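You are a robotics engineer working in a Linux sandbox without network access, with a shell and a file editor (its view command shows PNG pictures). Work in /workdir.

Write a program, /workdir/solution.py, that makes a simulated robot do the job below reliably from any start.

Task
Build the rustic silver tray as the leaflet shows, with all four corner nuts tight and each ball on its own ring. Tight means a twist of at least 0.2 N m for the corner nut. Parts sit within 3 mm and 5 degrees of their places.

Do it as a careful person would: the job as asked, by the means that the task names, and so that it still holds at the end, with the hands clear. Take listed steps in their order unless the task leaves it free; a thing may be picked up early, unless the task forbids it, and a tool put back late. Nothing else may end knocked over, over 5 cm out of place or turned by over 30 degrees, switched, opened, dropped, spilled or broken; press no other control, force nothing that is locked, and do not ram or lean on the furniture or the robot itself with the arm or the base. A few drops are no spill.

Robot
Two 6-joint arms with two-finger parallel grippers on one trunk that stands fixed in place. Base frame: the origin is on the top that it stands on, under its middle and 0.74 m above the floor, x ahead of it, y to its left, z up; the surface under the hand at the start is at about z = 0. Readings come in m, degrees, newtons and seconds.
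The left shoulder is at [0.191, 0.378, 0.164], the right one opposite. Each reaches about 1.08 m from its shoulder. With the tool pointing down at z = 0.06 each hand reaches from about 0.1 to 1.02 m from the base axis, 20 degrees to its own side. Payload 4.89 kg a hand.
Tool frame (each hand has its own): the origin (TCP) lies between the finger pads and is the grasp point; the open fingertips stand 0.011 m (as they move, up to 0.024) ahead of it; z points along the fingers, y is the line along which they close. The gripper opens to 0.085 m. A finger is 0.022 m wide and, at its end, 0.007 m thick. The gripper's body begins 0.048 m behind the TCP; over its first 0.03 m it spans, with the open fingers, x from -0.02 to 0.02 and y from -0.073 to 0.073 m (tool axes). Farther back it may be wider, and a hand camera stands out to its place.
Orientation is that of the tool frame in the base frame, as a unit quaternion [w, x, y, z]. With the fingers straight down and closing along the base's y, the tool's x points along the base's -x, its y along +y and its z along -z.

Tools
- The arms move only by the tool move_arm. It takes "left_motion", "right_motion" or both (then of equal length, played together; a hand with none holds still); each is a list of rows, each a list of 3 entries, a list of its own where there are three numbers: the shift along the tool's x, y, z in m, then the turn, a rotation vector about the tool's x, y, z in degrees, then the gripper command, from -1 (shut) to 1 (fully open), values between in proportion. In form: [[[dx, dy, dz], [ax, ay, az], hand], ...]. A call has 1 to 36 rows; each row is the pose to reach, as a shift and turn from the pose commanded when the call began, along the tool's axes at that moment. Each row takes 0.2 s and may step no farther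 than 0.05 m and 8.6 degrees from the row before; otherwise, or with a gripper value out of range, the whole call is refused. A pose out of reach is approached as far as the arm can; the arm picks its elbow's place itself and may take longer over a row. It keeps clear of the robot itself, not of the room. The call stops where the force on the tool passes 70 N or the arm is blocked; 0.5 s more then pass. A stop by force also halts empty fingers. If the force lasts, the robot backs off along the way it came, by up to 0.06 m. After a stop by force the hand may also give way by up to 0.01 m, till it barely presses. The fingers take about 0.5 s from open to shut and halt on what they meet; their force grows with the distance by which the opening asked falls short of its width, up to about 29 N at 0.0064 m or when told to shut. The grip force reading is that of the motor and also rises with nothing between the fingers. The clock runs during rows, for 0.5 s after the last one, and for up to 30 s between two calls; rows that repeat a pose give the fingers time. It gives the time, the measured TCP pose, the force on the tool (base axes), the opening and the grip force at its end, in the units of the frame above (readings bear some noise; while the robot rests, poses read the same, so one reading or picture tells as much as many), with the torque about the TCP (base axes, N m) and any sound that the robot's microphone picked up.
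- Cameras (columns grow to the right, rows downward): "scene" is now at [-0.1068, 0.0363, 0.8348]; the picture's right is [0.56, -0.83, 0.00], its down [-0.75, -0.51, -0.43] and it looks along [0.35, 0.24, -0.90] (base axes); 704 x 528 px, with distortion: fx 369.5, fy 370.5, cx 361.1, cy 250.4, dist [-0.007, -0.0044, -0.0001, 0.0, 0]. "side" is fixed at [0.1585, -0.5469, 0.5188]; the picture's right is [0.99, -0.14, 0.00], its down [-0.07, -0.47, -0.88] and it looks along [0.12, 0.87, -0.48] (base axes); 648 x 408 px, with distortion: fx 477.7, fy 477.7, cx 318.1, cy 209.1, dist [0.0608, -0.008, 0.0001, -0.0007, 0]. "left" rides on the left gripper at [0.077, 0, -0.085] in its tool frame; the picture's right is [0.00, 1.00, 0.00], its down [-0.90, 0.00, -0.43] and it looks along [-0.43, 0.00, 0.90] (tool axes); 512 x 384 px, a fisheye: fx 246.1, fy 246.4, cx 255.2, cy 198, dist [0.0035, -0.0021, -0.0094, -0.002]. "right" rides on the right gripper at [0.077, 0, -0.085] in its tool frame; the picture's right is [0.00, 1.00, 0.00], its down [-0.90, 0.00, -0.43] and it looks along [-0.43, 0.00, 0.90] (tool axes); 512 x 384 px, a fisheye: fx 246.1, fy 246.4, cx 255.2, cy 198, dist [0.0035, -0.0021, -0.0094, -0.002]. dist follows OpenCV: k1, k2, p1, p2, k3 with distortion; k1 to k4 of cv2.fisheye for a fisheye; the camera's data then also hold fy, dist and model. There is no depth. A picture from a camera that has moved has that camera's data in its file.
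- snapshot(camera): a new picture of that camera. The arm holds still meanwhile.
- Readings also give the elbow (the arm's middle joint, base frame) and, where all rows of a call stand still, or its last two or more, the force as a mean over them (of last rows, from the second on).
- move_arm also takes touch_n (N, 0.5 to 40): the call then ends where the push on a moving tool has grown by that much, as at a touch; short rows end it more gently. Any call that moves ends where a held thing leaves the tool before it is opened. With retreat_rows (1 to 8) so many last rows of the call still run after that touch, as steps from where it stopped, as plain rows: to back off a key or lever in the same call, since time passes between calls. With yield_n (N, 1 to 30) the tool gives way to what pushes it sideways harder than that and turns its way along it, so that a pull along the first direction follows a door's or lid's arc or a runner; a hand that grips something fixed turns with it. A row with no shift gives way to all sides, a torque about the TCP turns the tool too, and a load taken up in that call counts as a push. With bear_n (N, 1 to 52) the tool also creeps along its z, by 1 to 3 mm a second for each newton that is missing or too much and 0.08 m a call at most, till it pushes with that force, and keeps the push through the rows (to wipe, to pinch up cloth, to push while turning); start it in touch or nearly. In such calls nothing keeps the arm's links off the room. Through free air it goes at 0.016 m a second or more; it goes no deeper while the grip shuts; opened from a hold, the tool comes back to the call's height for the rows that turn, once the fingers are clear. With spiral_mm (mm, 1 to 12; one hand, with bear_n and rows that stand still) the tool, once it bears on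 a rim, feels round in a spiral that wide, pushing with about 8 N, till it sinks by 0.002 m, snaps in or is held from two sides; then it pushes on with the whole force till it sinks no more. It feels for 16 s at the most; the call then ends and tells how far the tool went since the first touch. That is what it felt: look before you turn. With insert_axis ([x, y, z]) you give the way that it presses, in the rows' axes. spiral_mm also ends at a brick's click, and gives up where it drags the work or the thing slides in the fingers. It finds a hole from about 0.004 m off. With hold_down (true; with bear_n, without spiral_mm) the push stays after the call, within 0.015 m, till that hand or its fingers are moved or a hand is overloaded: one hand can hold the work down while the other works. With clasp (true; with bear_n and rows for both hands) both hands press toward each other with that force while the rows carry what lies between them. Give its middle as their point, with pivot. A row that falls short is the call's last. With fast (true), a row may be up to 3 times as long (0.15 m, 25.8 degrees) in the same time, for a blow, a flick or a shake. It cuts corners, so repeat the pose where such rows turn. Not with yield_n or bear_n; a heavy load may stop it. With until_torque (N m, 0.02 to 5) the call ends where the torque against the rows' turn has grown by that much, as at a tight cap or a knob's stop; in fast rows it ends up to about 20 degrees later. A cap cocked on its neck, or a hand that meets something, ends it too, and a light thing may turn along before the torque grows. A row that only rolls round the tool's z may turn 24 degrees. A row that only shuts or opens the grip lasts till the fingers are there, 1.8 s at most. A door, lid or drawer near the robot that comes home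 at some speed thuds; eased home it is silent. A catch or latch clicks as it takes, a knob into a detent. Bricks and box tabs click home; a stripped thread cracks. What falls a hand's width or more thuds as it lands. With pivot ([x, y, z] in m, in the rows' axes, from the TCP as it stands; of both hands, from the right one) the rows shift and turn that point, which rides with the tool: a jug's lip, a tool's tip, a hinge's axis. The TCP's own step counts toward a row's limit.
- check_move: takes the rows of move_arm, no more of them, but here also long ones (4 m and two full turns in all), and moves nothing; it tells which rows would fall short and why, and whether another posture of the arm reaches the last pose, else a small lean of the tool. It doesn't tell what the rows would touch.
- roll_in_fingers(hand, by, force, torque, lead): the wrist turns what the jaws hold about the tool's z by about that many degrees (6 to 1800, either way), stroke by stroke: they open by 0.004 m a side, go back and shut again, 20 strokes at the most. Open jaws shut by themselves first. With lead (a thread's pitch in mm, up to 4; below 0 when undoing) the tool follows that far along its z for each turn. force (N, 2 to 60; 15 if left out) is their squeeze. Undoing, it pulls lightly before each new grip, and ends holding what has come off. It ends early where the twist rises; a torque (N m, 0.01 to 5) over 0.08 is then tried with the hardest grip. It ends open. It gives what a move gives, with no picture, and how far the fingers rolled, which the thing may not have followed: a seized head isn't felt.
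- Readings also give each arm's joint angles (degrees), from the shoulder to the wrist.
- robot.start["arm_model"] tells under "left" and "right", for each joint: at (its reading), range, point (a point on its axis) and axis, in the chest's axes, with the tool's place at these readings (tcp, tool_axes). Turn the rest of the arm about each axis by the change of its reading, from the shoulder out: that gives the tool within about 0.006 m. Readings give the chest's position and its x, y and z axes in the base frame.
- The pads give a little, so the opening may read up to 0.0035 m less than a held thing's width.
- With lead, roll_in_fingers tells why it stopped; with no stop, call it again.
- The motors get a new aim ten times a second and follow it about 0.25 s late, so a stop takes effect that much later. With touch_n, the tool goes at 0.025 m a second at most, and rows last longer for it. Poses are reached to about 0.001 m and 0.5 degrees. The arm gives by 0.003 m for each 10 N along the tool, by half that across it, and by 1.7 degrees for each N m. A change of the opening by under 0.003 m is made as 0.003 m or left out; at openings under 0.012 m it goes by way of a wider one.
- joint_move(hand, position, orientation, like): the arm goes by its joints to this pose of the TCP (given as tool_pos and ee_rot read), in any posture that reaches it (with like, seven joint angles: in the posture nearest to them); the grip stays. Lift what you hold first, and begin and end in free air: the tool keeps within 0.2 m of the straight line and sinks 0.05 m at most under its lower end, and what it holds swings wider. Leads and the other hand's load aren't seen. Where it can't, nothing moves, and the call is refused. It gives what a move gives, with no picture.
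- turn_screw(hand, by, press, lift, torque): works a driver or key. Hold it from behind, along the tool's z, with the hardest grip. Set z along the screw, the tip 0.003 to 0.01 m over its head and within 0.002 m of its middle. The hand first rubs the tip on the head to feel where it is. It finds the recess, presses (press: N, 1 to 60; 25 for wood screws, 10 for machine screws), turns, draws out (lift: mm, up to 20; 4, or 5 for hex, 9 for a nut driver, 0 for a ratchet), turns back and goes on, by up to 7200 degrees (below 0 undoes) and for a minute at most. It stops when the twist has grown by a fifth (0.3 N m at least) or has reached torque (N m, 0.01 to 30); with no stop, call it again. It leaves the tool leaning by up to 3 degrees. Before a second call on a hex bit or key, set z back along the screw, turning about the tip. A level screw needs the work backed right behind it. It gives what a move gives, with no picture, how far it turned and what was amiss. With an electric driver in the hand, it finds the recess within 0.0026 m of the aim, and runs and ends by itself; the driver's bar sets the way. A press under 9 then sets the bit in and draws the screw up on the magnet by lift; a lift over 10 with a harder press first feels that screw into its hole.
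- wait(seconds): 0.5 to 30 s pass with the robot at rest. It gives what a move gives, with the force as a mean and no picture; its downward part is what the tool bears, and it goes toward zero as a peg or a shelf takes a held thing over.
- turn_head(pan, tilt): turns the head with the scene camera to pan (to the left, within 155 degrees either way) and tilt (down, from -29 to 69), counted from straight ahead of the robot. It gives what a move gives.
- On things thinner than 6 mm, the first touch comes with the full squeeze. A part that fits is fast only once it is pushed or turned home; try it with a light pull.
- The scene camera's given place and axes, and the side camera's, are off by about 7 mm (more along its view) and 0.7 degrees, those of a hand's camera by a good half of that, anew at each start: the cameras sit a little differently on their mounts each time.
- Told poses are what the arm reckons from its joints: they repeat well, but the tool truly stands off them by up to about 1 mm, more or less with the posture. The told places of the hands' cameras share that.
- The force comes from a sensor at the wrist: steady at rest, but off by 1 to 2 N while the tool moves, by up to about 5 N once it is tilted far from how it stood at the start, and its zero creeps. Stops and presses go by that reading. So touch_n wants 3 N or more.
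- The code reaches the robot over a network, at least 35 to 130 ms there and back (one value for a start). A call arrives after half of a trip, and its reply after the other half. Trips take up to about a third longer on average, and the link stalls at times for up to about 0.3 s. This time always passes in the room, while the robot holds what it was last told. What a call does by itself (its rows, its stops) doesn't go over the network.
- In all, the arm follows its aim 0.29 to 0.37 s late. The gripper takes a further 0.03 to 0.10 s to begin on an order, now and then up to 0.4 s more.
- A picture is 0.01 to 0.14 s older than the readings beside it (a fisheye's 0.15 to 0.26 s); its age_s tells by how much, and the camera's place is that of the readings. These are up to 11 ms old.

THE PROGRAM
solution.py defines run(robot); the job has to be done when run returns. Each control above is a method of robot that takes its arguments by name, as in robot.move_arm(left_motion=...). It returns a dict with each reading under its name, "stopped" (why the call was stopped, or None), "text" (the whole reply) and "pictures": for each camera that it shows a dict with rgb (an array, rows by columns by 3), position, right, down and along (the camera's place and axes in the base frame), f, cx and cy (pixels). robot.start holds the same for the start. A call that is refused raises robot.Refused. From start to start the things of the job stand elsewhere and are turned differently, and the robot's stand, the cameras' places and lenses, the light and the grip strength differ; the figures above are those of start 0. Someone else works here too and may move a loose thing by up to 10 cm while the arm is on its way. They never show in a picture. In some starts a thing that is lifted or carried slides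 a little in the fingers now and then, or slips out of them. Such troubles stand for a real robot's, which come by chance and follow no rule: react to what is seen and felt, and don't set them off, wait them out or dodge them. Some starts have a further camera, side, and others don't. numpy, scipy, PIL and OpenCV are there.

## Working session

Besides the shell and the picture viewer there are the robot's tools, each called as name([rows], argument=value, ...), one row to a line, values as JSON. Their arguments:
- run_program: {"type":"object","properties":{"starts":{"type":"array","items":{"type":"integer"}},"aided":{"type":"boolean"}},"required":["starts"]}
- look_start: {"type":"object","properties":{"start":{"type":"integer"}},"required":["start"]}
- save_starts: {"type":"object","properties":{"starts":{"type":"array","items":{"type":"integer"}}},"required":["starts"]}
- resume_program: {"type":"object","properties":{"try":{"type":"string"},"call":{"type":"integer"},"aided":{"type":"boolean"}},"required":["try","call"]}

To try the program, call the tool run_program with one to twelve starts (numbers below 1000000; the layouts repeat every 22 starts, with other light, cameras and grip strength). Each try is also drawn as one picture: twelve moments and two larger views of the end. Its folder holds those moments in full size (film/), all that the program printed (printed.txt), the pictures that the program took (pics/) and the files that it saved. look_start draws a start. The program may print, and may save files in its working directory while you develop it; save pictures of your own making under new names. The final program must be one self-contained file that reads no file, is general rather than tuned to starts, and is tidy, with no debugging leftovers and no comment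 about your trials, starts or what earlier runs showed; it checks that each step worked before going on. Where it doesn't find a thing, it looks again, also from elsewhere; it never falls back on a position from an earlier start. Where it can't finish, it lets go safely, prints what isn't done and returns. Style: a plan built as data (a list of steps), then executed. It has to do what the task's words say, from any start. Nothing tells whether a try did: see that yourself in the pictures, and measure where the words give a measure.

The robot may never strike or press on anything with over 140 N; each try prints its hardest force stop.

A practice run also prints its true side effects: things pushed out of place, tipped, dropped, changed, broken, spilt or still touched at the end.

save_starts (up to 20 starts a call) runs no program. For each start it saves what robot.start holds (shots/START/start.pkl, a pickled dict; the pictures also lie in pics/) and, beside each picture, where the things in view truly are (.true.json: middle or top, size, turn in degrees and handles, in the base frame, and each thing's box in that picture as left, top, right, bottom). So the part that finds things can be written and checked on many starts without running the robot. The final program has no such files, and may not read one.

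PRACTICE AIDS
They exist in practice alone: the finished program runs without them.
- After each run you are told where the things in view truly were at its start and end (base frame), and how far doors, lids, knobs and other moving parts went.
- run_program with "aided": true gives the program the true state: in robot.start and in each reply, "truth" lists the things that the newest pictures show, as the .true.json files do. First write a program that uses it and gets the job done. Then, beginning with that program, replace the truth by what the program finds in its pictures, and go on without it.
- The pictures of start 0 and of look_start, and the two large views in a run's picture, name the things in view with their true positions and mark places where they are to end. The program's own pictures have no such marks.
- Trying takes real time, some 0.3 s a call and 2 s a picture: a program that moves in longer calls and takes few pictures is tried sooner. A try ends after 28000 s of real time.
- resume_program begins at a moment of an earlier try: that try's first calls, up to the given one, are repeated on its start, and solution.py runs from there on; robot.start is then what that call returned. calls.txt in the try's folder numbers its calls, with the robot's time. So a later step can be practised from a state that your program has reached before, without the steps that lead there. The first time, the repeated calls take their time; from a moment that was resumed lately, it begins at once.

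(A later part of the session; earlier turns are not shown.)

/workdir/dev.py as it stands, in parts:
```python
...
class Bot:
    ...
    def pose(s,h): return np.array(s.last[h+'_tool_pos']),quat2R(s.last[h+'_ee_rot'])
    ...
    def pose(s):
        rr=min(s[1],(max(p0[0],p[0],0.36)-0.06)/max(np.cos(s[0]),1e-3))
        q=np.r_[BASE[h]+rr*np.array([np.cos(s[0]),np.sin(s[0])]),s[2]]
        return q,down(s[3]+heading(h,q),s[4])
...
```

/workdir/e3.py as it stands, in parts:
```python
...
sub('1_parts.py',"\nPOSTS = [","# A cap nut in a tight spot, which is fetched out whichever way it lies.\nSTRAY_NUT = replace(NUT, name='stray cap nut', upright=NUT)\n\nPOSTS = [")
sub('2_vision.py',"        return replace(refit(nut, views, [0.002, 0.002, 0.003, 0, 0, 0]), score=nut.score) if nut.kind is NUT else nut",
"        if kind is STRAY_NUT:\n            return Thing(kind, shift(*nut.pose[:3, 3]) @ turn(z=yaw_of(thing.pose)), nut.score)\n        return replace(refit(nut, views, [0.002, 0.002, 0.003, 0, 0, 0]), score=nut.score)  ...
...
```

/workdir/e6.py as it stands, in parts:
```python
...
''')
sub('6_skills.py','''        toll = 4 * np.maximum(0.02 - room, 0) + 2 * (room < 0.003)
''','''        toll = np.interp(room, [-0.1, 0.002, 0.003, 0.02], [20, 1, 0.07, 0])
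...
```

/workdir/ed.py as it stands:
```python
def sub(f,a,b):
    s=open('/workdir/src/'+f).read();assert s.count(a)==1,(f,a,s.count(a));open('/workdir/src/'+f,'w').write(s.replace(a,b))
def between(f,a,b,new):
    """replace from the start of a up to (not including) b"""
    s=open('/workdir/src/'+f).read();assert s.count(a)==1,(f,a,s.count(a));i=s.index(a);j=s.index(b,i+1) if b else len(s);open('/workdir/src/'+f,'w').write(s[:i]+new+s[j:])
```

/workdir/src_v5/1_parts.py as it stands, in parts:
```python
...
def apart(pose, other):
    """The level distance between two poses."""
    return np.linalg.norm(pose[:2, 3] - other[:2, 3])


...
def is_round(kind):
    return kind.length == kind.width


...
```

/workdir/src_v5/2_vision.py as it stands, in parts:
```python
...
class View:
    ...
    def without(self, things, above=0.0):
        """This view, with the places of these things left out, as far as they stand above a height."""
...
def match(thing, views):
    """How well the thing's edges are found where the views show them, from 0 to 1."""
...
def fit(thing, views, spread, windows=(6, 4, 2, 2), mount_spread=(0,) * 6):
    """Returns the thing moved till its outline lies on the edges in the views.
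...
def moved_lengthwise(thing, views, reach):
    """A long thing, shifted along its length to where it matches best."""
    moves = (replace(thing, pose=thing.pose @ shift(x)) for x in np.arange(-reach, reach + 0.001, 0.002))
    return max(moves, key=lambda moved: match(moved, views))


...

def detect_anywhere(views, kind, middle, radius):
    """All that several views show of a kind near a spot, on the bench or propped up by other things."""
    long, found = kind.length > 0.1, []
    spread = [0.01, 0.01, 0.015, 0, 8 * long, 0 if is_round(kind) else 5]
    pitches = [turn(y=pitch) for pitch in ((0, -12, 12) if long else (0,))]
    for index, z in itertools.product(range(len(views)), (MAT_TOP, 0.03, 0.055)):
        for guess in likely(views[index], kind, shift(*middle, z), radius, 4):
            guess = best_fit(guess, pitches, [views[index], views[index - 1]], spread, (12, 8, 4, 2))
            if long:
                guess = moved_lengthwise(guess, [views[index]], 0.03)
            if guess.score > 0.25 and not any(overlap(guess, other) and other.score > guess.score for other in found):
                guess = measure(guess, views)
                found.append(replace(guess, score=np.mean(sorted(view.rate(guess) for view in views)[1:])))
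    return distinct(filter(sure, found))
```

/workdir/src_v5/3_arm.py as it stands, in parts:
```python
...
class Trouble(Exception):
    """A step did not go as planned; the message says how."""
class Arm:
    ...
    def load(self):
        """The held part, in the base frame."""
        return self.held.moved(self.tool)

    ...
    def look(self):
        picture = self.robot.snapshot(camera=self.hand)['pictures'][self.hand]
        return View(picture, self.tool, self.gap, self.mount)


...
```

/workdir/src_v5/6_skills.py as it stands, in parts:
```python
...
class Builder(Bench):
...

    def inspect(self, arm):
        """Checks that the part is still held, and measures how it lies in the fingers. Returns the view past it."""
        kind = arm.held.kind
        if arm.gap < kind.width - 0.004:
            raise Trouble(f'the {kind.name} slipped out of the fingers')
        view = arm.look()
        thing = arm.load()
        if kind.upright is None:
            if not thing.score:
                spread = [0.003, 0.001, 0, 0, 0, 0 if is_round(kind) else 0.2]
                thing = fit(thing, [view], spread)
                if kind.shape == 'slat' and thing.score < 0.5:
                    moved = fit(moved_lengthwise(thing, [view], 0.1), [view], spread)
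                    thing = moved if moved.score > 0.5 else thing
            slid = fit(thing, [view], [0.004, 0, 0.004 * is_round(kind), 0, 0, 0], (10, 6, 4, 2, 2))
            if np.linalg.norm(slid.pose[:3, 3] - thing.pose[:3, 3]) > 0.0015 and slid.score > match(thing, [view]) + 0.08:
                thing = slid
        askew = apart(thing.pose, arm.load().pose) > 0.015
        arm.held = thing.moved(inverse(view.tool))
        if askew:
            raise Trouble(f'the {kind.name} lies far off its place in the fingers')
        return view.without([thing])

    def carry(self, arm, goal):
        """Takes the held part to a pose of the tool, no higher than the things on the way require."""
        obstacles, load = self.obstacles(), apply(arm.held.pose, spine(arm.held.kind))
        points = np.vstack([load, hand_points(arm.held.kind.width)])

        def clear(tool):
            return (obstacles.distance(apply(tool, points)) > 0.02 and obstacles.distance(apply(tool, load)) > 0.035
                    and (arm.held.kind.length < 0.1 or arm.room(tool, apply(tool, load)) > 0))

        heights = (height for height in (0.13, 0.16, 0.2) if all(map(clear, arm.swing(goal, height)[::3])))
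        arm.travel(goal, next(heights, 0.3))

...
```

View /workdir/v/m1.png

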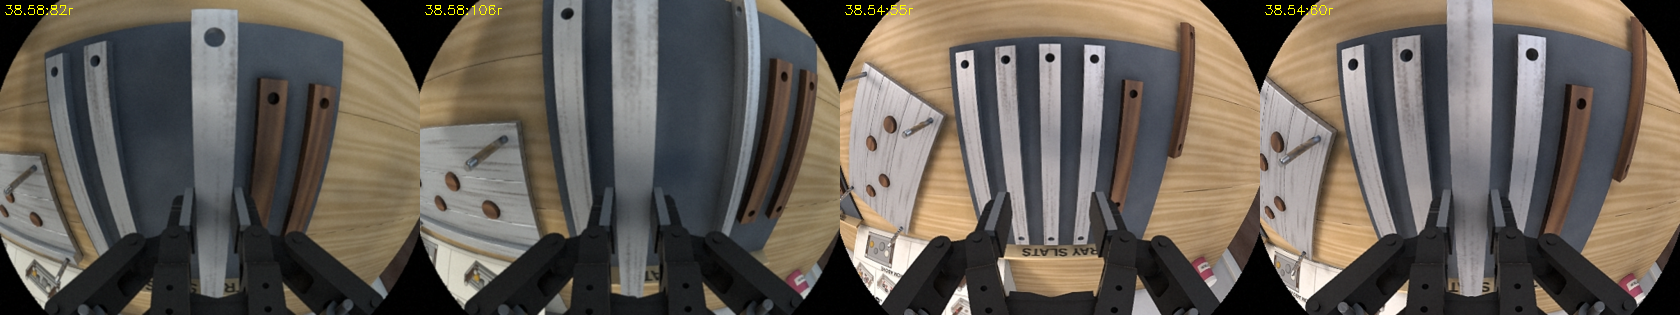

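```bash
cd /workdir && python3 - <<'E'
from ed import *
between('6_skills.py','''    def inspect(self, arm):''','''    def carry(self''','''    def inspect(self, arm):
        """Checks that the part is still held, and measures how it lies in the fingers. Returns the view past it."""
        kind = arm.held.kind
        if arm.gap < kind.width - 0.004:
            raise Trouble(f'the {kind.name} slipped out of the fingers')
        view, expected = arm.look(), arm.load()
        thing = expected if kind.upright else measure_held(expected, view)
        arm.held = thing.moved(inverse(view.tool))
        unmatched = kind.shape == 'slat' and not expected.score and 0 < thing.score < 0.33
        if unmatched or apart(thing.pose, expected.pose) > 0.015:
            raise Trouble(f'the {kind.name} lies far off its place in the fingers')
        return view.without([thing])

''')
sub('2_vision.py','''def detect_anywhere(''','''def measure_held(thing, view):
    """A part in the fingers, fitted freely when it is first seen there, and later only if it has slid."""
    kind = thing.kind
    if not thing.score:
        spread = [0.003, 0.001, 0, 0, 0, 0 if is_round(kind) else 0.2]
        thing = fit(thing, [view], spread)
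        if kind.shape == 'slat' and thing.score < 0.5:
            moved = fit(moved_lengthwise(thing, [view], 0.1), [view], spread)
            thing = moved if moved.score > 0.5 else thing
    slid = fit(thing, [view], [0.004, 0, 0.004 * is_round(kind), 0, 0, 0], (10, 6, 4, 2, 2))
    has_slid = np.linalg.norm(slid.pose[:3, 3] - thing.pose[:3, 3]) > 0.0015 and slid.score > match(thing, [view]) + 0.08
    return slid if has_slid else thing


def detect_anywhere(''')
E
./st.sh "sabotage={'slat':.07,'nut':.12,'ring':.07}"
```

```text
(no output)
```

run_program(starts=[56,57,63,66,67,68,69,73,81,83,84,76], aided=true)

```text
start 56: the program ran to its end; ended at 1555 s after 773 calls; force stops 0; side effects: none; picture: runs/046_start56/film.png
truly, at the start (base frame, m): plank floor middle [0.29, 0.33, 0.035], turned -24.0 degrees; long slat middle [0.318, 0.53, 0.014], turned 0.0 degrees; long slat middle [0.318, 0.576, 0.014], turned 0.0 degrees; long slat middle [0.318, 0.622, 0.014], turned 0.0 degrees; long slat middle [0.318, 0.668, 0.014], turned 0.0 degrees; short slat middle [0.303, 0.714, 0.014], turned 0.0 degrees; short slat middle [0.303, 0.76, 0.014], turned 0.0 degrees; tray handle middle [0.303, 0.132, 0.03], turned 0.0 degrees; tray handle middle [0.303, 0.082, 0.03], turned 0.0 degrees; ball ring middle [0.226, -0.029, 0.016], turned -90.0 degrees; white plastered ball middle [0.208, -0.093, 0.033], turned -90.0 degrees; ball ring middle [0.299, -0.029, 0.016], turned -90.0 degrees; large silver ball middle [0.281, -0.093, 0.039], turned -90.0 degrees; ball ring middle [0.372, -0.029, 0.016], turned -90.0 degrees; small silver ball middle [0.354, -0.093, 0.029], turned -90.0 degrees; ball ring middle [0.445, -0.029, 0.016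], turned -90.0 degrees
truly, at the end (base frame, m): plank floor middle [0.391, 0.327, 0.035], turned -90.0 degrees; long slat middle [0.316, 0.328, 0.042], turned -90.0 degrees; long slat middle [0.465, 0.327, 0.042], turned 90.0 degrees; long slat middle [0.465, 0.327, 0.018], turned -90.0 degrees; long slat middle [0.316, 0.328, 0.018], turned 90.0 degrees; short slat middle [0.391, 0.452, 0.03], turned -180.0 degrees; short slat middle [0.39, 0.203, 0.03], turned 0.0 degrees; tray handle middle [0.391, 0.203, 0.07], turned 0.0 degrees; tray handle middle [0.391, 0.452, 0.07], turned 180.0 degrees; ball ring middle [0.412, 0.301, 0.02], turned -16.0 degrees; white plastered ball middle [0.404, 0.409, 0.044], turned -1.0 degrees; ball ring middle [0.37, 0.353, 0.02], turned 29.0 degrees; large silver ball middle [0.37, 0.353, 0.051], turned -75.0 degrees; ball ring middle [0.404, 0.409, 0.02], turned -30.0 degrees; small silver ball middle [0.412, 0.301, 0.04], turned -106.0 degrees; ball ring middle [0.379, 0.246, 0.02], turned 165.0 degrees
70 layer 1: long slat 1: the long slat lies far off its place in the fing
real 1661

start 57: the program ran to its end; ended at 1582 s after 755 calls; force stops 0; side effects: none; picture: runs/046_start57/film.png
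truly, at the start (base frame, m): plank floor middle [0.289, 0.333, 0.035], turned -83.0 degrees; long slat middle [0.318, 0.53, 0.014], turned 0.0 degrees; long slat middle [0.318, 0.576, 0.014], turned 0.0 degrees; long slat middle [0.318, 0.622, 0.014], turned 0.0 degrees; long slat middle [0.318, 0.668, 0.014], turned 0.0 degrees; short slat middle [0.303, 0.714, 0.014], turned 0.0 degrees; short slat middle [0.303, 0.76, 0.014], turned 0.0 degrees; tray handle middle [0.303, 0.132, 0.03], turned 0.0 degrees; tray handle middle [0.303, 0.082, 0.03], turned 0.0 degrees; ball ring middle [0.226, -0.029, 0.016], turned -90.0 degrees; white plastered ball middle [0.208, -0.093, 0.033], turned -90.0 degrees; ball ring middle [0.299, -0.029, 0.016], turned -90.0 degrees; large silver ball middle [0.281, -0.093, 0.039], turned -90.0 degrees; ball ring middle [0.372, -0.029, 0.016], turned -90.0 degrees; small silver ball middle [0.354, -0.093, 0.029], turned -90.0 degrees; ball ring middle [0.445, -0.029, 0.016], turned -90.0 degrees
truly, at the end (base frame, m): plank floor middle [0.367, 0.329, 0.035], turned -94.0 degrees; long slat middle [0.292, 0.335, 0.042], turned -94.0 degrees; long slat middle [0.442, 0.325, 0.042], turned 86.0 degrees; long slat middle [0.441, 0.325, 0.018], turned 86.0 degrees; long slat middle [0.292, 0.335, 0.018], turned 86.0 degrees; short slat middle [0.358, 0.205, 0.03], turned -4.0 degrees; short slat middle [0.375, 0.454, 0.03], turned 176.0 degrees; tray handle middle [0.359, 0.205, 0.07], turned -4.0 degrees; tray handle middle [0.374, 0.454, 0.07], turned 176.0 degrees; ball ring middle [0.386, 0.301, 0.02], turned -19.0 degrees; white plastered ball middle [0.383, 0.409, 0.044], turned -4.0 degrees; ball ring middle [0.347, 0.358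, 0.02], turned 42.0 degrees; large silver ball middle [0.347, 0.358, 0.051], turned -79.0 degrees; ball ring middle [0.383, 0.409, 0.02], turned -34.0 degrees; small silver ball middle [0.386, 0.301, 0.04], turned -109.0 degrees; ball ring middle [0.349, 0.249, 0.02], turned -19.0 degrees
420 cap nut 3: the fingers missed the cap nut
real 1469

start 63: the program ran to its end; ended at 1506 s after 740 calls; force stops 0; side effects: none; picture: runs/046_start63/film.png
truly, at the start (base frame, m): plank floor middle [0.293, 0.35, 0.035], turned 165.0 degrees; long slat middle [0.318, 0.53, 0.014], turned 0.0 degrees; long slat middle [0.318, 0.576, 0.014], turned 0.0 degrees; long slat middle [0.318, 0.622, 0.014], turned 0.0 degrees; long slat middle [0.318, 0.668, 0.014], turned 0.0 degrees; short slat middle [0.303, 0.714, 0.014], turned 0.0 degrees; short slat middle [0.346, 0.77, 0.014], turned -2.0 degrees; tray handle middle [0.303, 0.132, 0.03], turned 0.0 degrees; tray handle middle [0.303, 0.082, 0.03], turned 0.0 degrees; ball ring middle [0.226, -0.029, 0.016], turned -90.0 degrees; white plastered ball middle [0.208, -0.093, 0.033], turned -90.0 degrees; ball ring middle [0.299, -0.029, 0.016], turned -90.0 degrees; large silver ball middle [0.281, -0.093, 0.039], turned -90.0 degrees; ball ring middle [0.372, -0.029, 0.016], turned -90.0 degrees; small silver ball middle [0.368, -0.12, 0.028], turned 6.0 degrees; ball ring middle [0.445, -0.029, 0.016], turned -90.0 degrees
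truly, at the end (base frame, m): plank floor middle [0.372, 0.343, 0.035], turned 87.0 degrees; long slat middle [0.446, 0.339, 0.018], turned -93.0 degrees; long slat middle [0.297, 0.348, 0.042], turned 87.0 degrees; long slat middle [0.297, 0.347, 0.018], turned 87.0 degrees; long slat middle [0.446, 0.339, 0.042], turned 87.0 degrees; short slat middle [0.378, 0.468, 0.03], turned 177.0 degrees; short slat middle [0.364, 0.218, 0.03], turned -3.0 degrees; tray handle middle [0.364, 0.219, 0.07], turned -3.0 degrees; tray handle middle [0.379, 0.468, 0.07], turned 177.0 degrees; ball ring middle [0.355, 0.263, 0.02], turned -108.0 degrees; white plastered ball middle [0.388, 0.425, 0.044], turned -3.0 degrees; ball ring middle [0.352, 0.372, 0.02], turned 42.0 degrees; large silver ball middle [0.352, 0.372, 0.051], turned -78.0 degrees; ball ring middle [0.388, 0.425, 0.02], turned -48.0 degrees; small silver ball middle [0.391, 0.316, 0.04], turned -12.0 degrees; ball ring middle [0.391, 0.316, 0.02], turned -93.0 degrees
340 cap nut 2: the fingers missed the cap nut
real 1599

start 66: the program ran to its end; ended at 1463 s after 709 calls; force stops 1, the hardest at 70 N; side effects: none; picture: runs/046_start66/film.png
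truly, at the start (base frame, m): plank floor middle [0.296, 0.332, 0.035], turned -89.0 degrees; long slat middle [0.318, 0.53, 0.014], turned 0.0 degrees; long slat middle [0.318, 0.576, 0.014], turned 0.0 degrees; long slat middle [0.318, 0.622, 0.014], turned 0.0 degrees; long slat middle [0.318, 0.668, 0.014], turned 0.0 degrees; short slat middle [0.303, 0.714, 0.014], turned 0.0 degrees; short slat middle [0.353, 0.778, 0.014], turned 174.0 degrees; tray handle middle [0.303, 0.132, 0.03], turned 0.0 degrees; tray handle middle [0.303, 0.082, 0.03], turned 0.0 degrees; ball ring middle [0.177, -0.024, 0.016], turned 119.0 degrees; white plastered ball middle [0.208, -0.093, 0.033], turned -90.0 degrees; ball ring middle [0.299, -0.029, 0.016], turned -90.0 degrees; large silver ball middle [0.281, -0.093, 0.039], turned -90.0 degrees; ball ring middle [0.372, -0.029, 0.016], turned -90.0 degrees; small silver ball middle [0.354, -0.093, 0.029], turned -90.0 degrees; ball ring middle [0.445, -0.029, 0.016], turned -90.0 degrees
truly, at the end (base frame, m): plank floor middle [0.359, 0.33, 0.035], turned -96.0 degrees; long slat middle [0.434, 0.323, 0.018], turned -96.0 degrees; long slat middle [0.285, 0.338, 0.042], turned 84.0 degrees; long slat middle [0.285, 0.338, 0.018], turned 84.0 degrees; long slat middle [0.434, 0.323, 0.042], turned -96.0 degrees; short slat middle [0.373, 0.454, 0.03], turned 174.0 degrees; short slat middle [0.347, 0.206, 0.03], turned 174.0 degrees; tray handle middle [0.347, 0.206, 0.07], turned -6.0 degrees; tray handle middle [0.373, 0.454, 0.07], turned 174.0 degrees; ball ring middle [0.379, 0.41, 0.02], turned -126.0 degrees; white plastered ball middle [0.379, 0.41, 0.044], turned -6.0 degrees; ball ring middle [0.378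, 0.301, 0.02], turned -171.0 degrees; large silver ball middle [0.341, 0.359, 0.051], turned -81.0 degrees; ball ring middle [0.341, 0.359, 0.02], turned 54.0 degrees; small silver ball middle [0.378, 0.301, 0.04], turned -110.0 degrees; ball ring middle [0.339, 0.25, 0.02], turned -21.0 degrees
real 1343

start 67: the program ran to its end; ended at 1329 s after 587 calls; force stops 3, the hardest at 74 N; side effects: tray ball3 on the floor; tray ball2 broken; tray handle1 is still touched; tray nut1 is still touched; tray ball0 is still touched; picture: runs/046_start67/film.png
truly, at the start (base frame, m): plank floor middle [0.322, 0.319, 0.035], turned -8.0 degrees; long slat middle [0.318, 0.53, 0.014], turned 0.0 degrees; long slat middle [0.318, 0.576, 0.014], turned 0.0 degrees; long slat middle [0.318, 0.622, 0.014], turned 0.0 degrees; long slat middle [0.318, 0.668, 0.014], turned 0.0 degrees; short slat middle [0.303, 0.714, 0.014], turned 0.0 degrees; short slat middle [0.277, 0.775, 0.014], turned -173.0 degrees; tray handle middle [0.303, 0.132, 0.03], turned 0.0 degrees; tray handle middle [0.303, 0.082, 0.03], turned 0.0 degrees; ball ring middle [0.226, -0.029, 0.016], turned -90.0 degrees; white plastered ball middle [0.208, -0.093, 0.033], turned -90.0 degrees; ball ring middle [0.299, -0.029, 0.016], turned -90.0 degrees; large silver ball middle [0.281, -0.093, 0.039], turned -90.0 degrees; ball ring middle [0.372, -0.029, 0.016], turned -90.0 degrees; small silver ball middle [0.354, -0.093, 0.029], turned -90.0 degrees; ball ring middle [0.445, -0.029, 0.016], turned -90.0 degrees
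truly, at the end (base frame, m): plank floor middle [0.357, -0.36, 0.116], turned -80.0 degrees; long slat middle [0.431, -0.342, 0.126], turned 100.0 degrees; long slat middle [0.297, -0.388, 0.077], turned -80.0 degrees; long slat middle [0.287, -0.38, 0.097], turned -80.0 degrees; long slat middle [0.421, -0.336, 0.146], turned 100.0 degrees; short slat middle [0.339, -0.249, 0.061], turned -162.0 degrees; short slat middle [0.378, -0.475, 0.162], turned 19.0 degrees; tray handle middle [0.362, -0.462, 0.196], turned -161.0 degrees; tray handle middle [0.322, -0.237, 0.095], turned 18.0 degrees; ball ring middle [0.231, -0.154, 0.016], turned -92.0 degrees; white plastered ball middle [0.119, -0.317, 0.023], turned -68.0 degrees; ball ring middle [0.361, -0.141, 0.016], turned -110.0 degrees; large silver ball middle [0.338, -0.345, 0.028], turned 140.0 degrees; ball ring middle [0.4, -0.136, 0.016], turned -86.0 degrees; small silver ball middle [-8.25, 3.05, -60.74], turned -121.0 degrees; ball ring middle [0.443, -0.138, 0.016], turned -91.0 degrees
268 layer 4: handle 2: the handle does not go down to its place
465 cap nut 3: the cap nut does not go onto the post
490 cap nut 3: the right arm did not get to [0.31 0.08 0.07]: stopped in r
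529 cap nut 3: the cap nut does not go onto the post
573 cap nut 3: the cap nut does not go onto the post
575 cap nut 3: the left arm did not get to [0.28 0.03 0.07]: it fell short
576 cap nut 3: the left arm did not get to [0.28 0.03 0.15]: it fell short
578 cap nut 3: the left arm did not get to [ 0.32 -0.18  0.06]: stopped in
580 cap nut 3: the left arm did not get to [ 0.26 -0.26  0.06]: it fell sh
581 cap nut 3: the left arm did not get to [ 0.26 -0.27  0.15]: it fell sh
583 cap nut 3: the left arm did not get to [ 0.26 -0.26  0.06]: stopped in
585 cap nut 3: the left arm did not get to [ 0.26 -0.26  0.06]: stopped in
587 cap nut 3: the left arm did not get to [ 0.26 -0.26  0.06]: stopped in
FAILED at 12 cap nut 3
real 1344

start 68: the program ran to its end; ended at 1912 s after 854 calls; force stops 0; side effects: none; picture: runs/046_start68/film.png
truly, at the start (base frame, m): plank floor middle [0.272, -0.201, 0.035], turned 15.0 degrees; long slat middle [0.368, -0.02, 0.014], turned 0.0 degrees; long slat middle [0.368, 0.026, 0.014], turned 0.0 degrees; long slat middle [0.368, 0.072, 0.014], turned 0.0 degrees; long slat middle [0.368, 0.118, 0.014], turned 0.0 degrees; short slat middle [0.353, 0.164, 0.014], turned 0.0 degrees; short slat middle [0.353, 0.21, 0.014], turned 0.0 degrees; tray handle middle [0.353, -0.418, 0.03], turned 0.0 degrees; tray handle middle [0.353, -0.468, 0.03], turned 0.0 degrees; ball ring middle [0.276, -0.579, 0.016], turned -90.0 degrees; white plastered ball middle [0.258, -0.643, 0.033], turned -90.0 degrees; ball ring middle [0.349, -0.579, 0.016], turned -90.0 degrees; large silver ball middle [0.331, -0.643, 0.039], turned -90.0 degrees; ball ring middle [0.422, -0.579, 0.016], turned -90.0 degrees;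 small silver ball middle [0.404, -0.643, 0.029], turned -90.0 degrees; ball ring middle [0.495, -0.579, 0.016], turned -90.0 degrees
truly, at the end (base frame, m): plank floor middle [0.366, -0.208, 0.035], turned -36.0 degrees; long slat middle [0.411, -0.147, 0.018], turned 144.0 degrees; long slat middle [0.322, -0.268, 0.042], turned 144.0 degrees; long slat middle [0.322, -0.268, 0.018], turned 144.0 degrees; long slat middle [0.411, -0.148, 0.042], turned -36.0 degrees; short slat middle [0.467, -0.281, 0.03], turned -126.0 degrees; short slat middle [0.266, -0.134, 0.03], turned -126.0 degrees; tray handle middle [0.265, -0.133, 0.07], turned -126.0 degrees; tray handle middle [0.467, -0.281, 0.07], turned -126.0 degrees; ball ring middle [0.332, -0.208, 0.02], turned -156.0 degrees; white plastered ball middle [0.308, -0.15, 0.044], turned 54.0 degrees; ball ring middle [0.4, -0.207, 0.02], turned -81.0 degrees; large silver ball middle [0.332, -0.208, 0.051], turned 159.0 degrees; ball ring middle [0.308, -0.15, 0.02], turned 24.0 degrees; small silver ball middle [0.4, -0.207, 0.04], turned -51.0 degrees; ball ring middle [0.425, -0.266, 0.02], turned 39.0 degrees
182 layer 3: long slat 1: the left arm did not get to [ 0.38 -0.12  0.13]:
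real 1976

start 69: the program ran to its end; ended at 1590 s after 753 calls; force stops 0; side effects: none; picture: runs/046_start69/film.png
truly, at the start (base frame, m): plank floor middle [0.308, -0.23, 0.035], turned -159.0 degrees; long slat middle [0.368, -0.02, 0.014], turned 0.0 degrees; long slat middle [0.368, 0.026, 0.014], turned 0.0 degrees; long slat middle [0.368, 0.072, 0.014], turned 0.0 degrees; long slat middle [0.368, 0.118, 0.014], turned 0.0 degrees; short slat middle [0.353, 0.164, 0.014], turned 0.0 degrees; short slat middle [0.348, 0.247, 0.012], turned 161.0 degrees; tray handle middle [0.353, -0.418, 0.03], turned 0.0 degrees; tray handle middle [0.353, -0.468, 0.03], turned 0.0 degrees; ball ring middle [0.276, -0.579, 0.016], turned -90.0 degrees; white plastered ball middle [0.258, -0.643, 0.033], turned -90.0 degrees; ball ring middle [0.349, -0.579, 0.016], turned -90.0 degrees; large silver ball middle [0.331, -0.643, 0.039], turned -90.0 degrees; ball ring middle [0.422, -0.579, 0.016], turned -90.0 degrees; small silver ball middle [0.404, -0.643, 0.029], turned -90.0 degrees; ball ring middle [0.495, -0.579, 0.016], turned -90.0 degrees
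truly, at the end (base frame, m): plank floor middle [0.363, -0.206, 0.035], turned 144.0 degrees; long slat middle [0.408, -0.145, 0.018], turned 144.0 degrees; long slat middle [0.319, -0.266, 0.018], turned 144.0 degrees; long slat middle [0.32, -0.266, 0.042], turned 144.0 degrees; long slat middle [0.408, -0.145, 0.042], turned 144.0 degrees; short slat middle [0.263, -0.132, 0.03], turned -126.0 degrees; short slat middle [0.465, -0.28, 0.03], turned 54.0 degrees; tray handle middle [0.263, -0.132, 0.07], turned -126.0 degrees; tray handle middle [0.464, -0.279, 0.07], turned -126.0 degrees; ball ring middle [0.398, -0.205, 0.02], turned 39.0 degrees; white plastered ball middle [0.305, -0.147, 0.044], turned 54.0 degrees; ball ring middle [0.329, -0.206, 0.02], turned 98.0 degrees; large silver ball middle [0.329, -0.206, 0.051], turned 159.0 degrees; ball ring middle [0.305, -0.147, 0.02], turned 23.0 degrees; small silver ball middle [0.398, -0.205, 0.04], turned -52.0 degrees; ball ring middle [0.422, -0.263, 0.02], turned -142.0 degrees
329 cap nut 2: the fingers missed the cap nut
479 cap nut 4: the right arm did not get to [ 0.36 -0.47  0.07]: stopped i
real 1648

start 73: the program ran to its end; ended at 1794 s after 794 calls; force stops 0; side effects: none; picture: runs/046_start73/film.png
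truly, at the start (base frame, m): plank floor middle [0.247, 0.333, 0.035], turned -91.0 degrees; long slat middle [0.268, 0.53, 0.014], turned 0.0 degrees; long slat middle [0.268, 0.576, 0.014], turned 0.0 degrees; long slat middle [0.268, 0.622, 0.014], turned 0.0 degrees; long slat middle [0.268, 0.668, 0.014], turned 0.0 degrees; short slat middle [0.253, 0.714, 0.014], turned 0.0 degrees; short slat middle [0.315, 0.779, 0.014], turned 17.0 degrees; tray handle middle [0.253, 0.132, 0.03], turned 0.0 degrees; tray handle middle [0.253, 0.082, 0.03], turned 0.0 degrees; ball ring middle [0.185, 0.039, 0.016], turned 92.0 degrees; white plastered ball middle [0.158, -0.093, 0.033], turned -90.0 degrees; ball ring middle [0.2, -0.028, 0.016], turned 105.0 degrees; large silver ball middle [0.231, -0.093, 0.039], turned -90.0 degrees; ball ring middle [0.322, -0.029, 0.016], turned -90.0 degrees; small silver ball middle [0.304, -0.093, 0.029], turned -90.0 degrees; ball ring middle [0.395, -0.029, 0.016], turned -90.0 degrees
truly, at the end (base frame, m): plank floor middle [0.342, 0.31, 0.035], turned -91.0 degrees; long slat middle [0.267, 0.311, 0.042], turned -91.0 degrees; long slat middle [0.417, 0.309, 0.042], turned 89.0 degrees; long slat middle [0.268, 0.31, 0.018], turned -91.0 degrees; long slat middle [0.417, 0.308, 0.018], turned 89.0 degrees; short slat middle [0.344, 0.434, 0.03], turned -1.0 degrees; short slat middle [0.34, 0.185, 0.03], turned -1.0 degrees; tray handle middle [0.341, 0.185, 0.07], turned -1.0 degrees; tray handle middle [0.345, 0.434, 0.07], turned 179.0 degrees; ball ring middle [0.356, 0.391, 0.02], turned -133.0 degrees; white plastered ball middle [0.356, 0.391, 0.044], turned -1.0 degrees; ball ring middle [0.363, 0.282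, 0.02], turned 15.0 degrees; large silver ball middle [0.322, 0.336, 0.051], turned -75.0 degrees; ball ring middle [0.322, 0.336, 0.02], turned 53.0 degrees; small silver ball middle [0.363, 0.282, 0.04], turned -106.0 degrees; ball ring middle [0.329, 0.228, 0.02], turned 164.0 degrees
87 layer 1: long slat 2: the left arm did not get to [0.26 0.27 0.13]: st
117 layer 1: long slat 2: the fingers missed the long slat
184 layer 2: short slat 2: the left arm did not get to [0.25 0.71 0.09]: s
228 layer 3: long slat 1: no arm can take the long slat as it lies
real 2029

start 81: the program ran to its end; ended at 2010 s after 880 calls; force stops 0; side effects: none; picture: runs/046_start81/film.png
truly, at the start (base frame, m): plank floor middle [0.305, -0.3, 0.035], turned 169.0 degrees; long slat middle [0.368, -0.12, 0.014], turned 0.0 degrees; long slat middle [0.368, -0.074, 0.014], turned 0.0 degrees; long slat middle [0.368, -0.028, 0.014], turned 0.0 degrees; long slat middle [0.368, 0.018, 0.014], turned 0.0 degrees; short slat middle [0.353, 0.064, 0.014], turned 0.0 degrees; short slat middle [0.353, 0.11, 0.014], turned 0.0 degrees; tray handle middle [0.352, -0.48, 0.028], turned 165.0 degrees; tray handle middle [0.353, -0.568, 0.03], turned 0.0 degrees; ball ring middle [0.276, -0.679, 0.016], turned -90.0 degrees; white plastered ball middle [0.258, -0.743, 0.033], turned -90.0 degrees; ball ring middle [0.349, -0.679, 0.016], turned -90.0 degrees; large silver ball middle [0.331, -0.743, 0.039], turned -90.0 degrees; ball ring middle [0.422, -0.679, 0.016], turned -90.0 degrees; small silver ball middle [0.404, -0.743, 0.029], turned -90.0 degrees; ball ring middle [0.495, -0.679, 0.016], turned -90.0 degrees
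truly, at the end (base frame, m): plank floor middle [0.363, -0.31, 0.035], turned 80.0 degrees; long slat middle [0.437, -0.322, 0.018], turned -100.0 degrees; long slat middle [0.289, -0.297, 0.018], turned -100.0 degrees; long slat middle [0.289, -0.297, 0.042], turned 80.0 degrees; long slat middle [0.437, -0.322, 0.042], turned -100.0 degrees; short slat middle [0.341, -0.432, 0.03], turned -10.0 degrees; short slat middle [0.385, -0.187, 0.03], turned -10.0 degrees; tray handle middle [0.341, -0.433, 0.07], turned 170.0 degrees; tray handle middle [0.385, -0.187, 0.07], turned -10.0 degrees; ball ring middle [0.379, -0.34, 0.02], turned -25.0 degrees; white plastered ball middle [0.389, -0.232, 0.044], turned -10.0 degrees; ball ring middle [0.347, -0.28, 0.02], turned 20.0 degrees; large silver ball middle [0.347, -0.28, 0.051], turned -85.0 degrees; ball ring middle [0.389, -0.232, 0.02], turned -40.0 degrees; small silver ball middle [0.379, -0.34, 0.04], turned -115.0 degrees; ball ring middle [0.337, -0.388, 0.02], turned 155.0 degrees
101 layer 1: long slat 1: the right arm did not get to [ 0.43 -0.35  0.13]
210 layer 2: short slat 2: the right arm did not get to [0.43 0.16 0.09]: 
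408 cap nut 1: the fingers missed the cap nut
real 2157

start 83: the program ran to its end; ended at 1429 s after 709 calls; force stops 0; side effects: none; picture: runs/046_start83/film.png
truly, at the start (base frame, m): plank floor middle [0.312, 0.328, 0.035], turned -92.0 degrees; long slat middle [0.318, 0.53, 0.014], turned 0.0 degrees; long slat middle [0.318, 0.576, 0.014], turned 0.0 degrees; long slat middle [0.318, 0.622, 0.014], turned 0.0 degrees; long slat middle [0.318, 0.668, 0.014], turned 0.0 degrees; short slat middle [0.303, 0.714, 0.014], turned 0.0 degrees; short slat middle [0.356, 0.801, 0.012], turned 150.0 degrees; tray handle middle [0.303, 0.132, 0.03], turned 0.0 degrees; tray handle middle [0.303, 0.082, 0.03], turned 0.0 degrees; ball ring middle [0.226, -0.029, 0.016], turned -90.0 degrees; white plastered ball middle [0.208, -0.093, 0.033], turned -90.0 degrees; ball ring middle [0.299, -0.029, 0.016], turned -90.0 degrees; large silver ball middle [0.281, -0.093, 0.039], turned -90.0 degrees; ball ring middle [0.372, -0.029, 0.016], turned -90.0 degrees; small silver ball middle [0.354, -0.093, 0.029], turned -90.0 degrees; ball ring middle [0.434, -0.006, 0.016], turned 165.0 degrees
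truly, at the end (base frame, m): plank floor middle [0.387, 0.332, 0.035], turned -92.0 degrees; long slat middle [0.312, 0.335, 0.018], turned -92.0 degrees; long slat middle [0.462, 0.329, 0.042], turned -92.0 degrees; long slat middle [0.462, 0.329, 0.018], turned 88.0 degrees; long slat middle [0.312, 0.334, 0.042], turned -92.0 degrees; short slat middle [0.382, 0.207, 0.03], turned -2.0 degrees; short slat middle [0.392, 0.457, 0.03], turned 178.0 degrees; tray handle middle [0.391, 0.456, 0.07], turned -2.0 degrees; tray handle middle [0.383, 0.207, 0.07], turned -2.0 degrees; ball ring middle [0.403, 0.414, 0.02], turned 73.0 degrees; white plastered ball middle [0.373, 0.251, 0.044], turned 178.0 degrees; ball ring middle [0.368, 0.359, 0.02], turned 28.0 degrees; large silver ball middle [0.407, 0.304, 0.051], turned -77.0 degrees; ball ring middle [0.373, 0.251, 0.02], turned 148.0 degrees; small silver ball middle [0.368, 0.359, 0.04], turned 73.0 degrees; ball ring middle [0.407, 0.304, 0.02], turned 164.0 degrees
real 1357

start 84: the program ran to its end; ended at 1644 s after 772 calls; force stops 0; side effects: none; picture: runs/046_start84/film.png
truly, at the start (base frame, m): plank floor middle [0.295, 0.359, 0.035], turned -12.0 degrees; long slat middle [0.318, 0.53, 0.014], turned 0.0 degrees; long slat middle [0.318, 0.576, 0.014], turned 0.0 degrees; long slat middle [0.318, 0.622, 0.014], turned 0.0 degrees; long slat middle [0.318, 0.668, 0.014], turned 0.0 degrees; short slat middle [0.303, 0.714, 0.014], turned 0.0 degrees; short slat middle [0.303, 0.76, 0.014], turned 0.0 degrees; tray handle middle [0.303, 0.132, 0.03], turned 0.0 degrees; tray handle middle [0.303, 0.082, 0.03], turned 0.0 degrees; ball ring middle [0.226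, -0.029, 0.016], turned -90.0 degrees; white plastered ball middle [0.175, -0.098, 0.031], turned -78.0 degrees; ball ring middle [0.299, -0.029, 0.016], turned -90.0 degrees; large silver ball middle [0.281, -0.093, 0.039], turned -90.0 degrees; ball ring middle [0.372, -0.029, 0.016], turned -90.0 degrees; small silver ball middle [0.354, -0.093, 0.029], turned -90.0 degrees; ball ring middle [0.445, -0.029, 0.016], turned -90.0 degrees
truly, at the end (base frame, m): plank floor middle [0.389, 0.335, 0.035], turned -94.0 degrees; long slat middle [0.465, 0.33, 0.018], turned -94.0 degrees; long slat middle [0.464, 0.33, 0.042], turned 86.0 degrees; long slat middle [0.315, 0.341, 0.018], turned 86.0 degrees; long slat middle [0.315, 0.341, 0.042], turned -94.0 degrees; short slat middle [0.398, 0.46, 0.03], turned 176.0 degrees; short slat middle [0.38, 0.211, 0.03], turned 176.0 degrees; tray handle middle [0.398, 0.46, 0.07], turned 176.0 degrees; tray handle middle [0.381, 0.211, 0.07], turned -4.0 degrees; ball ring middle [0.408, 0.416, 0.02], turned -4.0 degrees; white plastered ball middle [0.408, 0.416, 0.044], turned 8.0 degrees; ball ring middle [0.408, 0.308, 0.02], turned -139.0 degrees; large silver ball middle [0.37, 0.364, 0.051], turned -79.0 degrees; ball ring middle [0.37, 0.364, 0.02], turned 40.0 degrees; small silver ball middle [0.408, 0.308, 0.04], turned -94.0 degrees; ball ring middle [0.373, 0.255, 0.02], turned 176.0 degrees
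509 cap nut 4: the fingers missed the cap nut
real 1765

start 76: the program ran to its end; ended at 1781 s after 801 calls; force stops 0; side effects: none; picture: runs/046_start76/film.png
truly, at the start (base frame, m): plank floor middle [0.293, -0.224, 0.035], turned -17.0 degrees; long slat middle [0.368, -0.02, 0.014], turned 0.0 degrees; long slat middle [0.368, 0.026, 0.014], turned 0.0 degrees; long slat middle [0.368, 0.072, 0.014], turned 0.0 degrees; long slat middle [0.368, 0.118, 0.014], turned 0.0 degrees; short slat middle [0.353, 0.164, 0.014], turned 0.0 degrees; short slat middle [0.267, 0.243, 0.01], turned 0.0 degrees; tray handle middle [0.353, -0.418, 0.03], turned 0.0 degrees; tray handle middle [0.353, -0.468, 0.03], turned 0.0 degrees; ball ring middle [0.276, -0.579, 0.016], turned -90.0 degrees; white plastered ball middle [0.229, -0.661, 0.031], turned 56.0 degrees; ball ring middle [0.349, -0.579, 0.016], turned -90.0 degrees; large silver ball middle [0.331, -0.643, 0.039], turned -90.0 degrees; ball ring middle [0.422, -0.579, 0.016], turned -90.0 degrees; small silver ball middle [0.404, -0.643, 0.029], turned -90.0 degrees; ball ring middle [0.495, -0.579, 0.016], turned -90.0 degrees
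truly, at the end (base frame, m): plank floor middle [0.353, -0.214, 0.035], turned -37.0 degrees; long slat middle [0.398, -0.154, 0.042], turned -36.0 degrees; long slat middle [0.309, -0.274, 0.042], turned 143.0 degrees; long slat middle [0.399, -0.154, 0.018], turned 143.0 degrees; long slat middle [0.308, -0.274, 0.018], turned 143.0 degrees; short slat middle [0.454, -0.289, 0.03], turned -127.0 degrees; short slat middle [0.253, -0.14, 0.03], turned -127.0 degrees; tray handle middle [0.454, -0.288, 0.07], turned 54.0 degrees; tray handle middle [0.253, -0.14, 0.07], turned -127.0 degrees; ball ring middle [0.295, -0.155, 0.02], turned 98.0 degrees; white plastered ball middle [0.295, -0.155, 0.044], turned -161.0 degrees; ball ring middle [0.319, -0.215, 0.02], turned 98.0 degrees; large silver ball middle [0.319, -0.215, 0.051], turned 158.0 degrees; ball ring middle [0.388, -0.213, 0.02], turned -50.0 degrees; small silver ball middle [0.388, -0.213, 0.04], turned -51.0 degrees; ball ring middle [0.412, -0.272, 0.02], turned -141.0 degrees
67 layer 1: long slat 1: the fingers missed the long slat
192 layer 3: long slat 1: no arm can take the long slat as it lies
real 1876
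```

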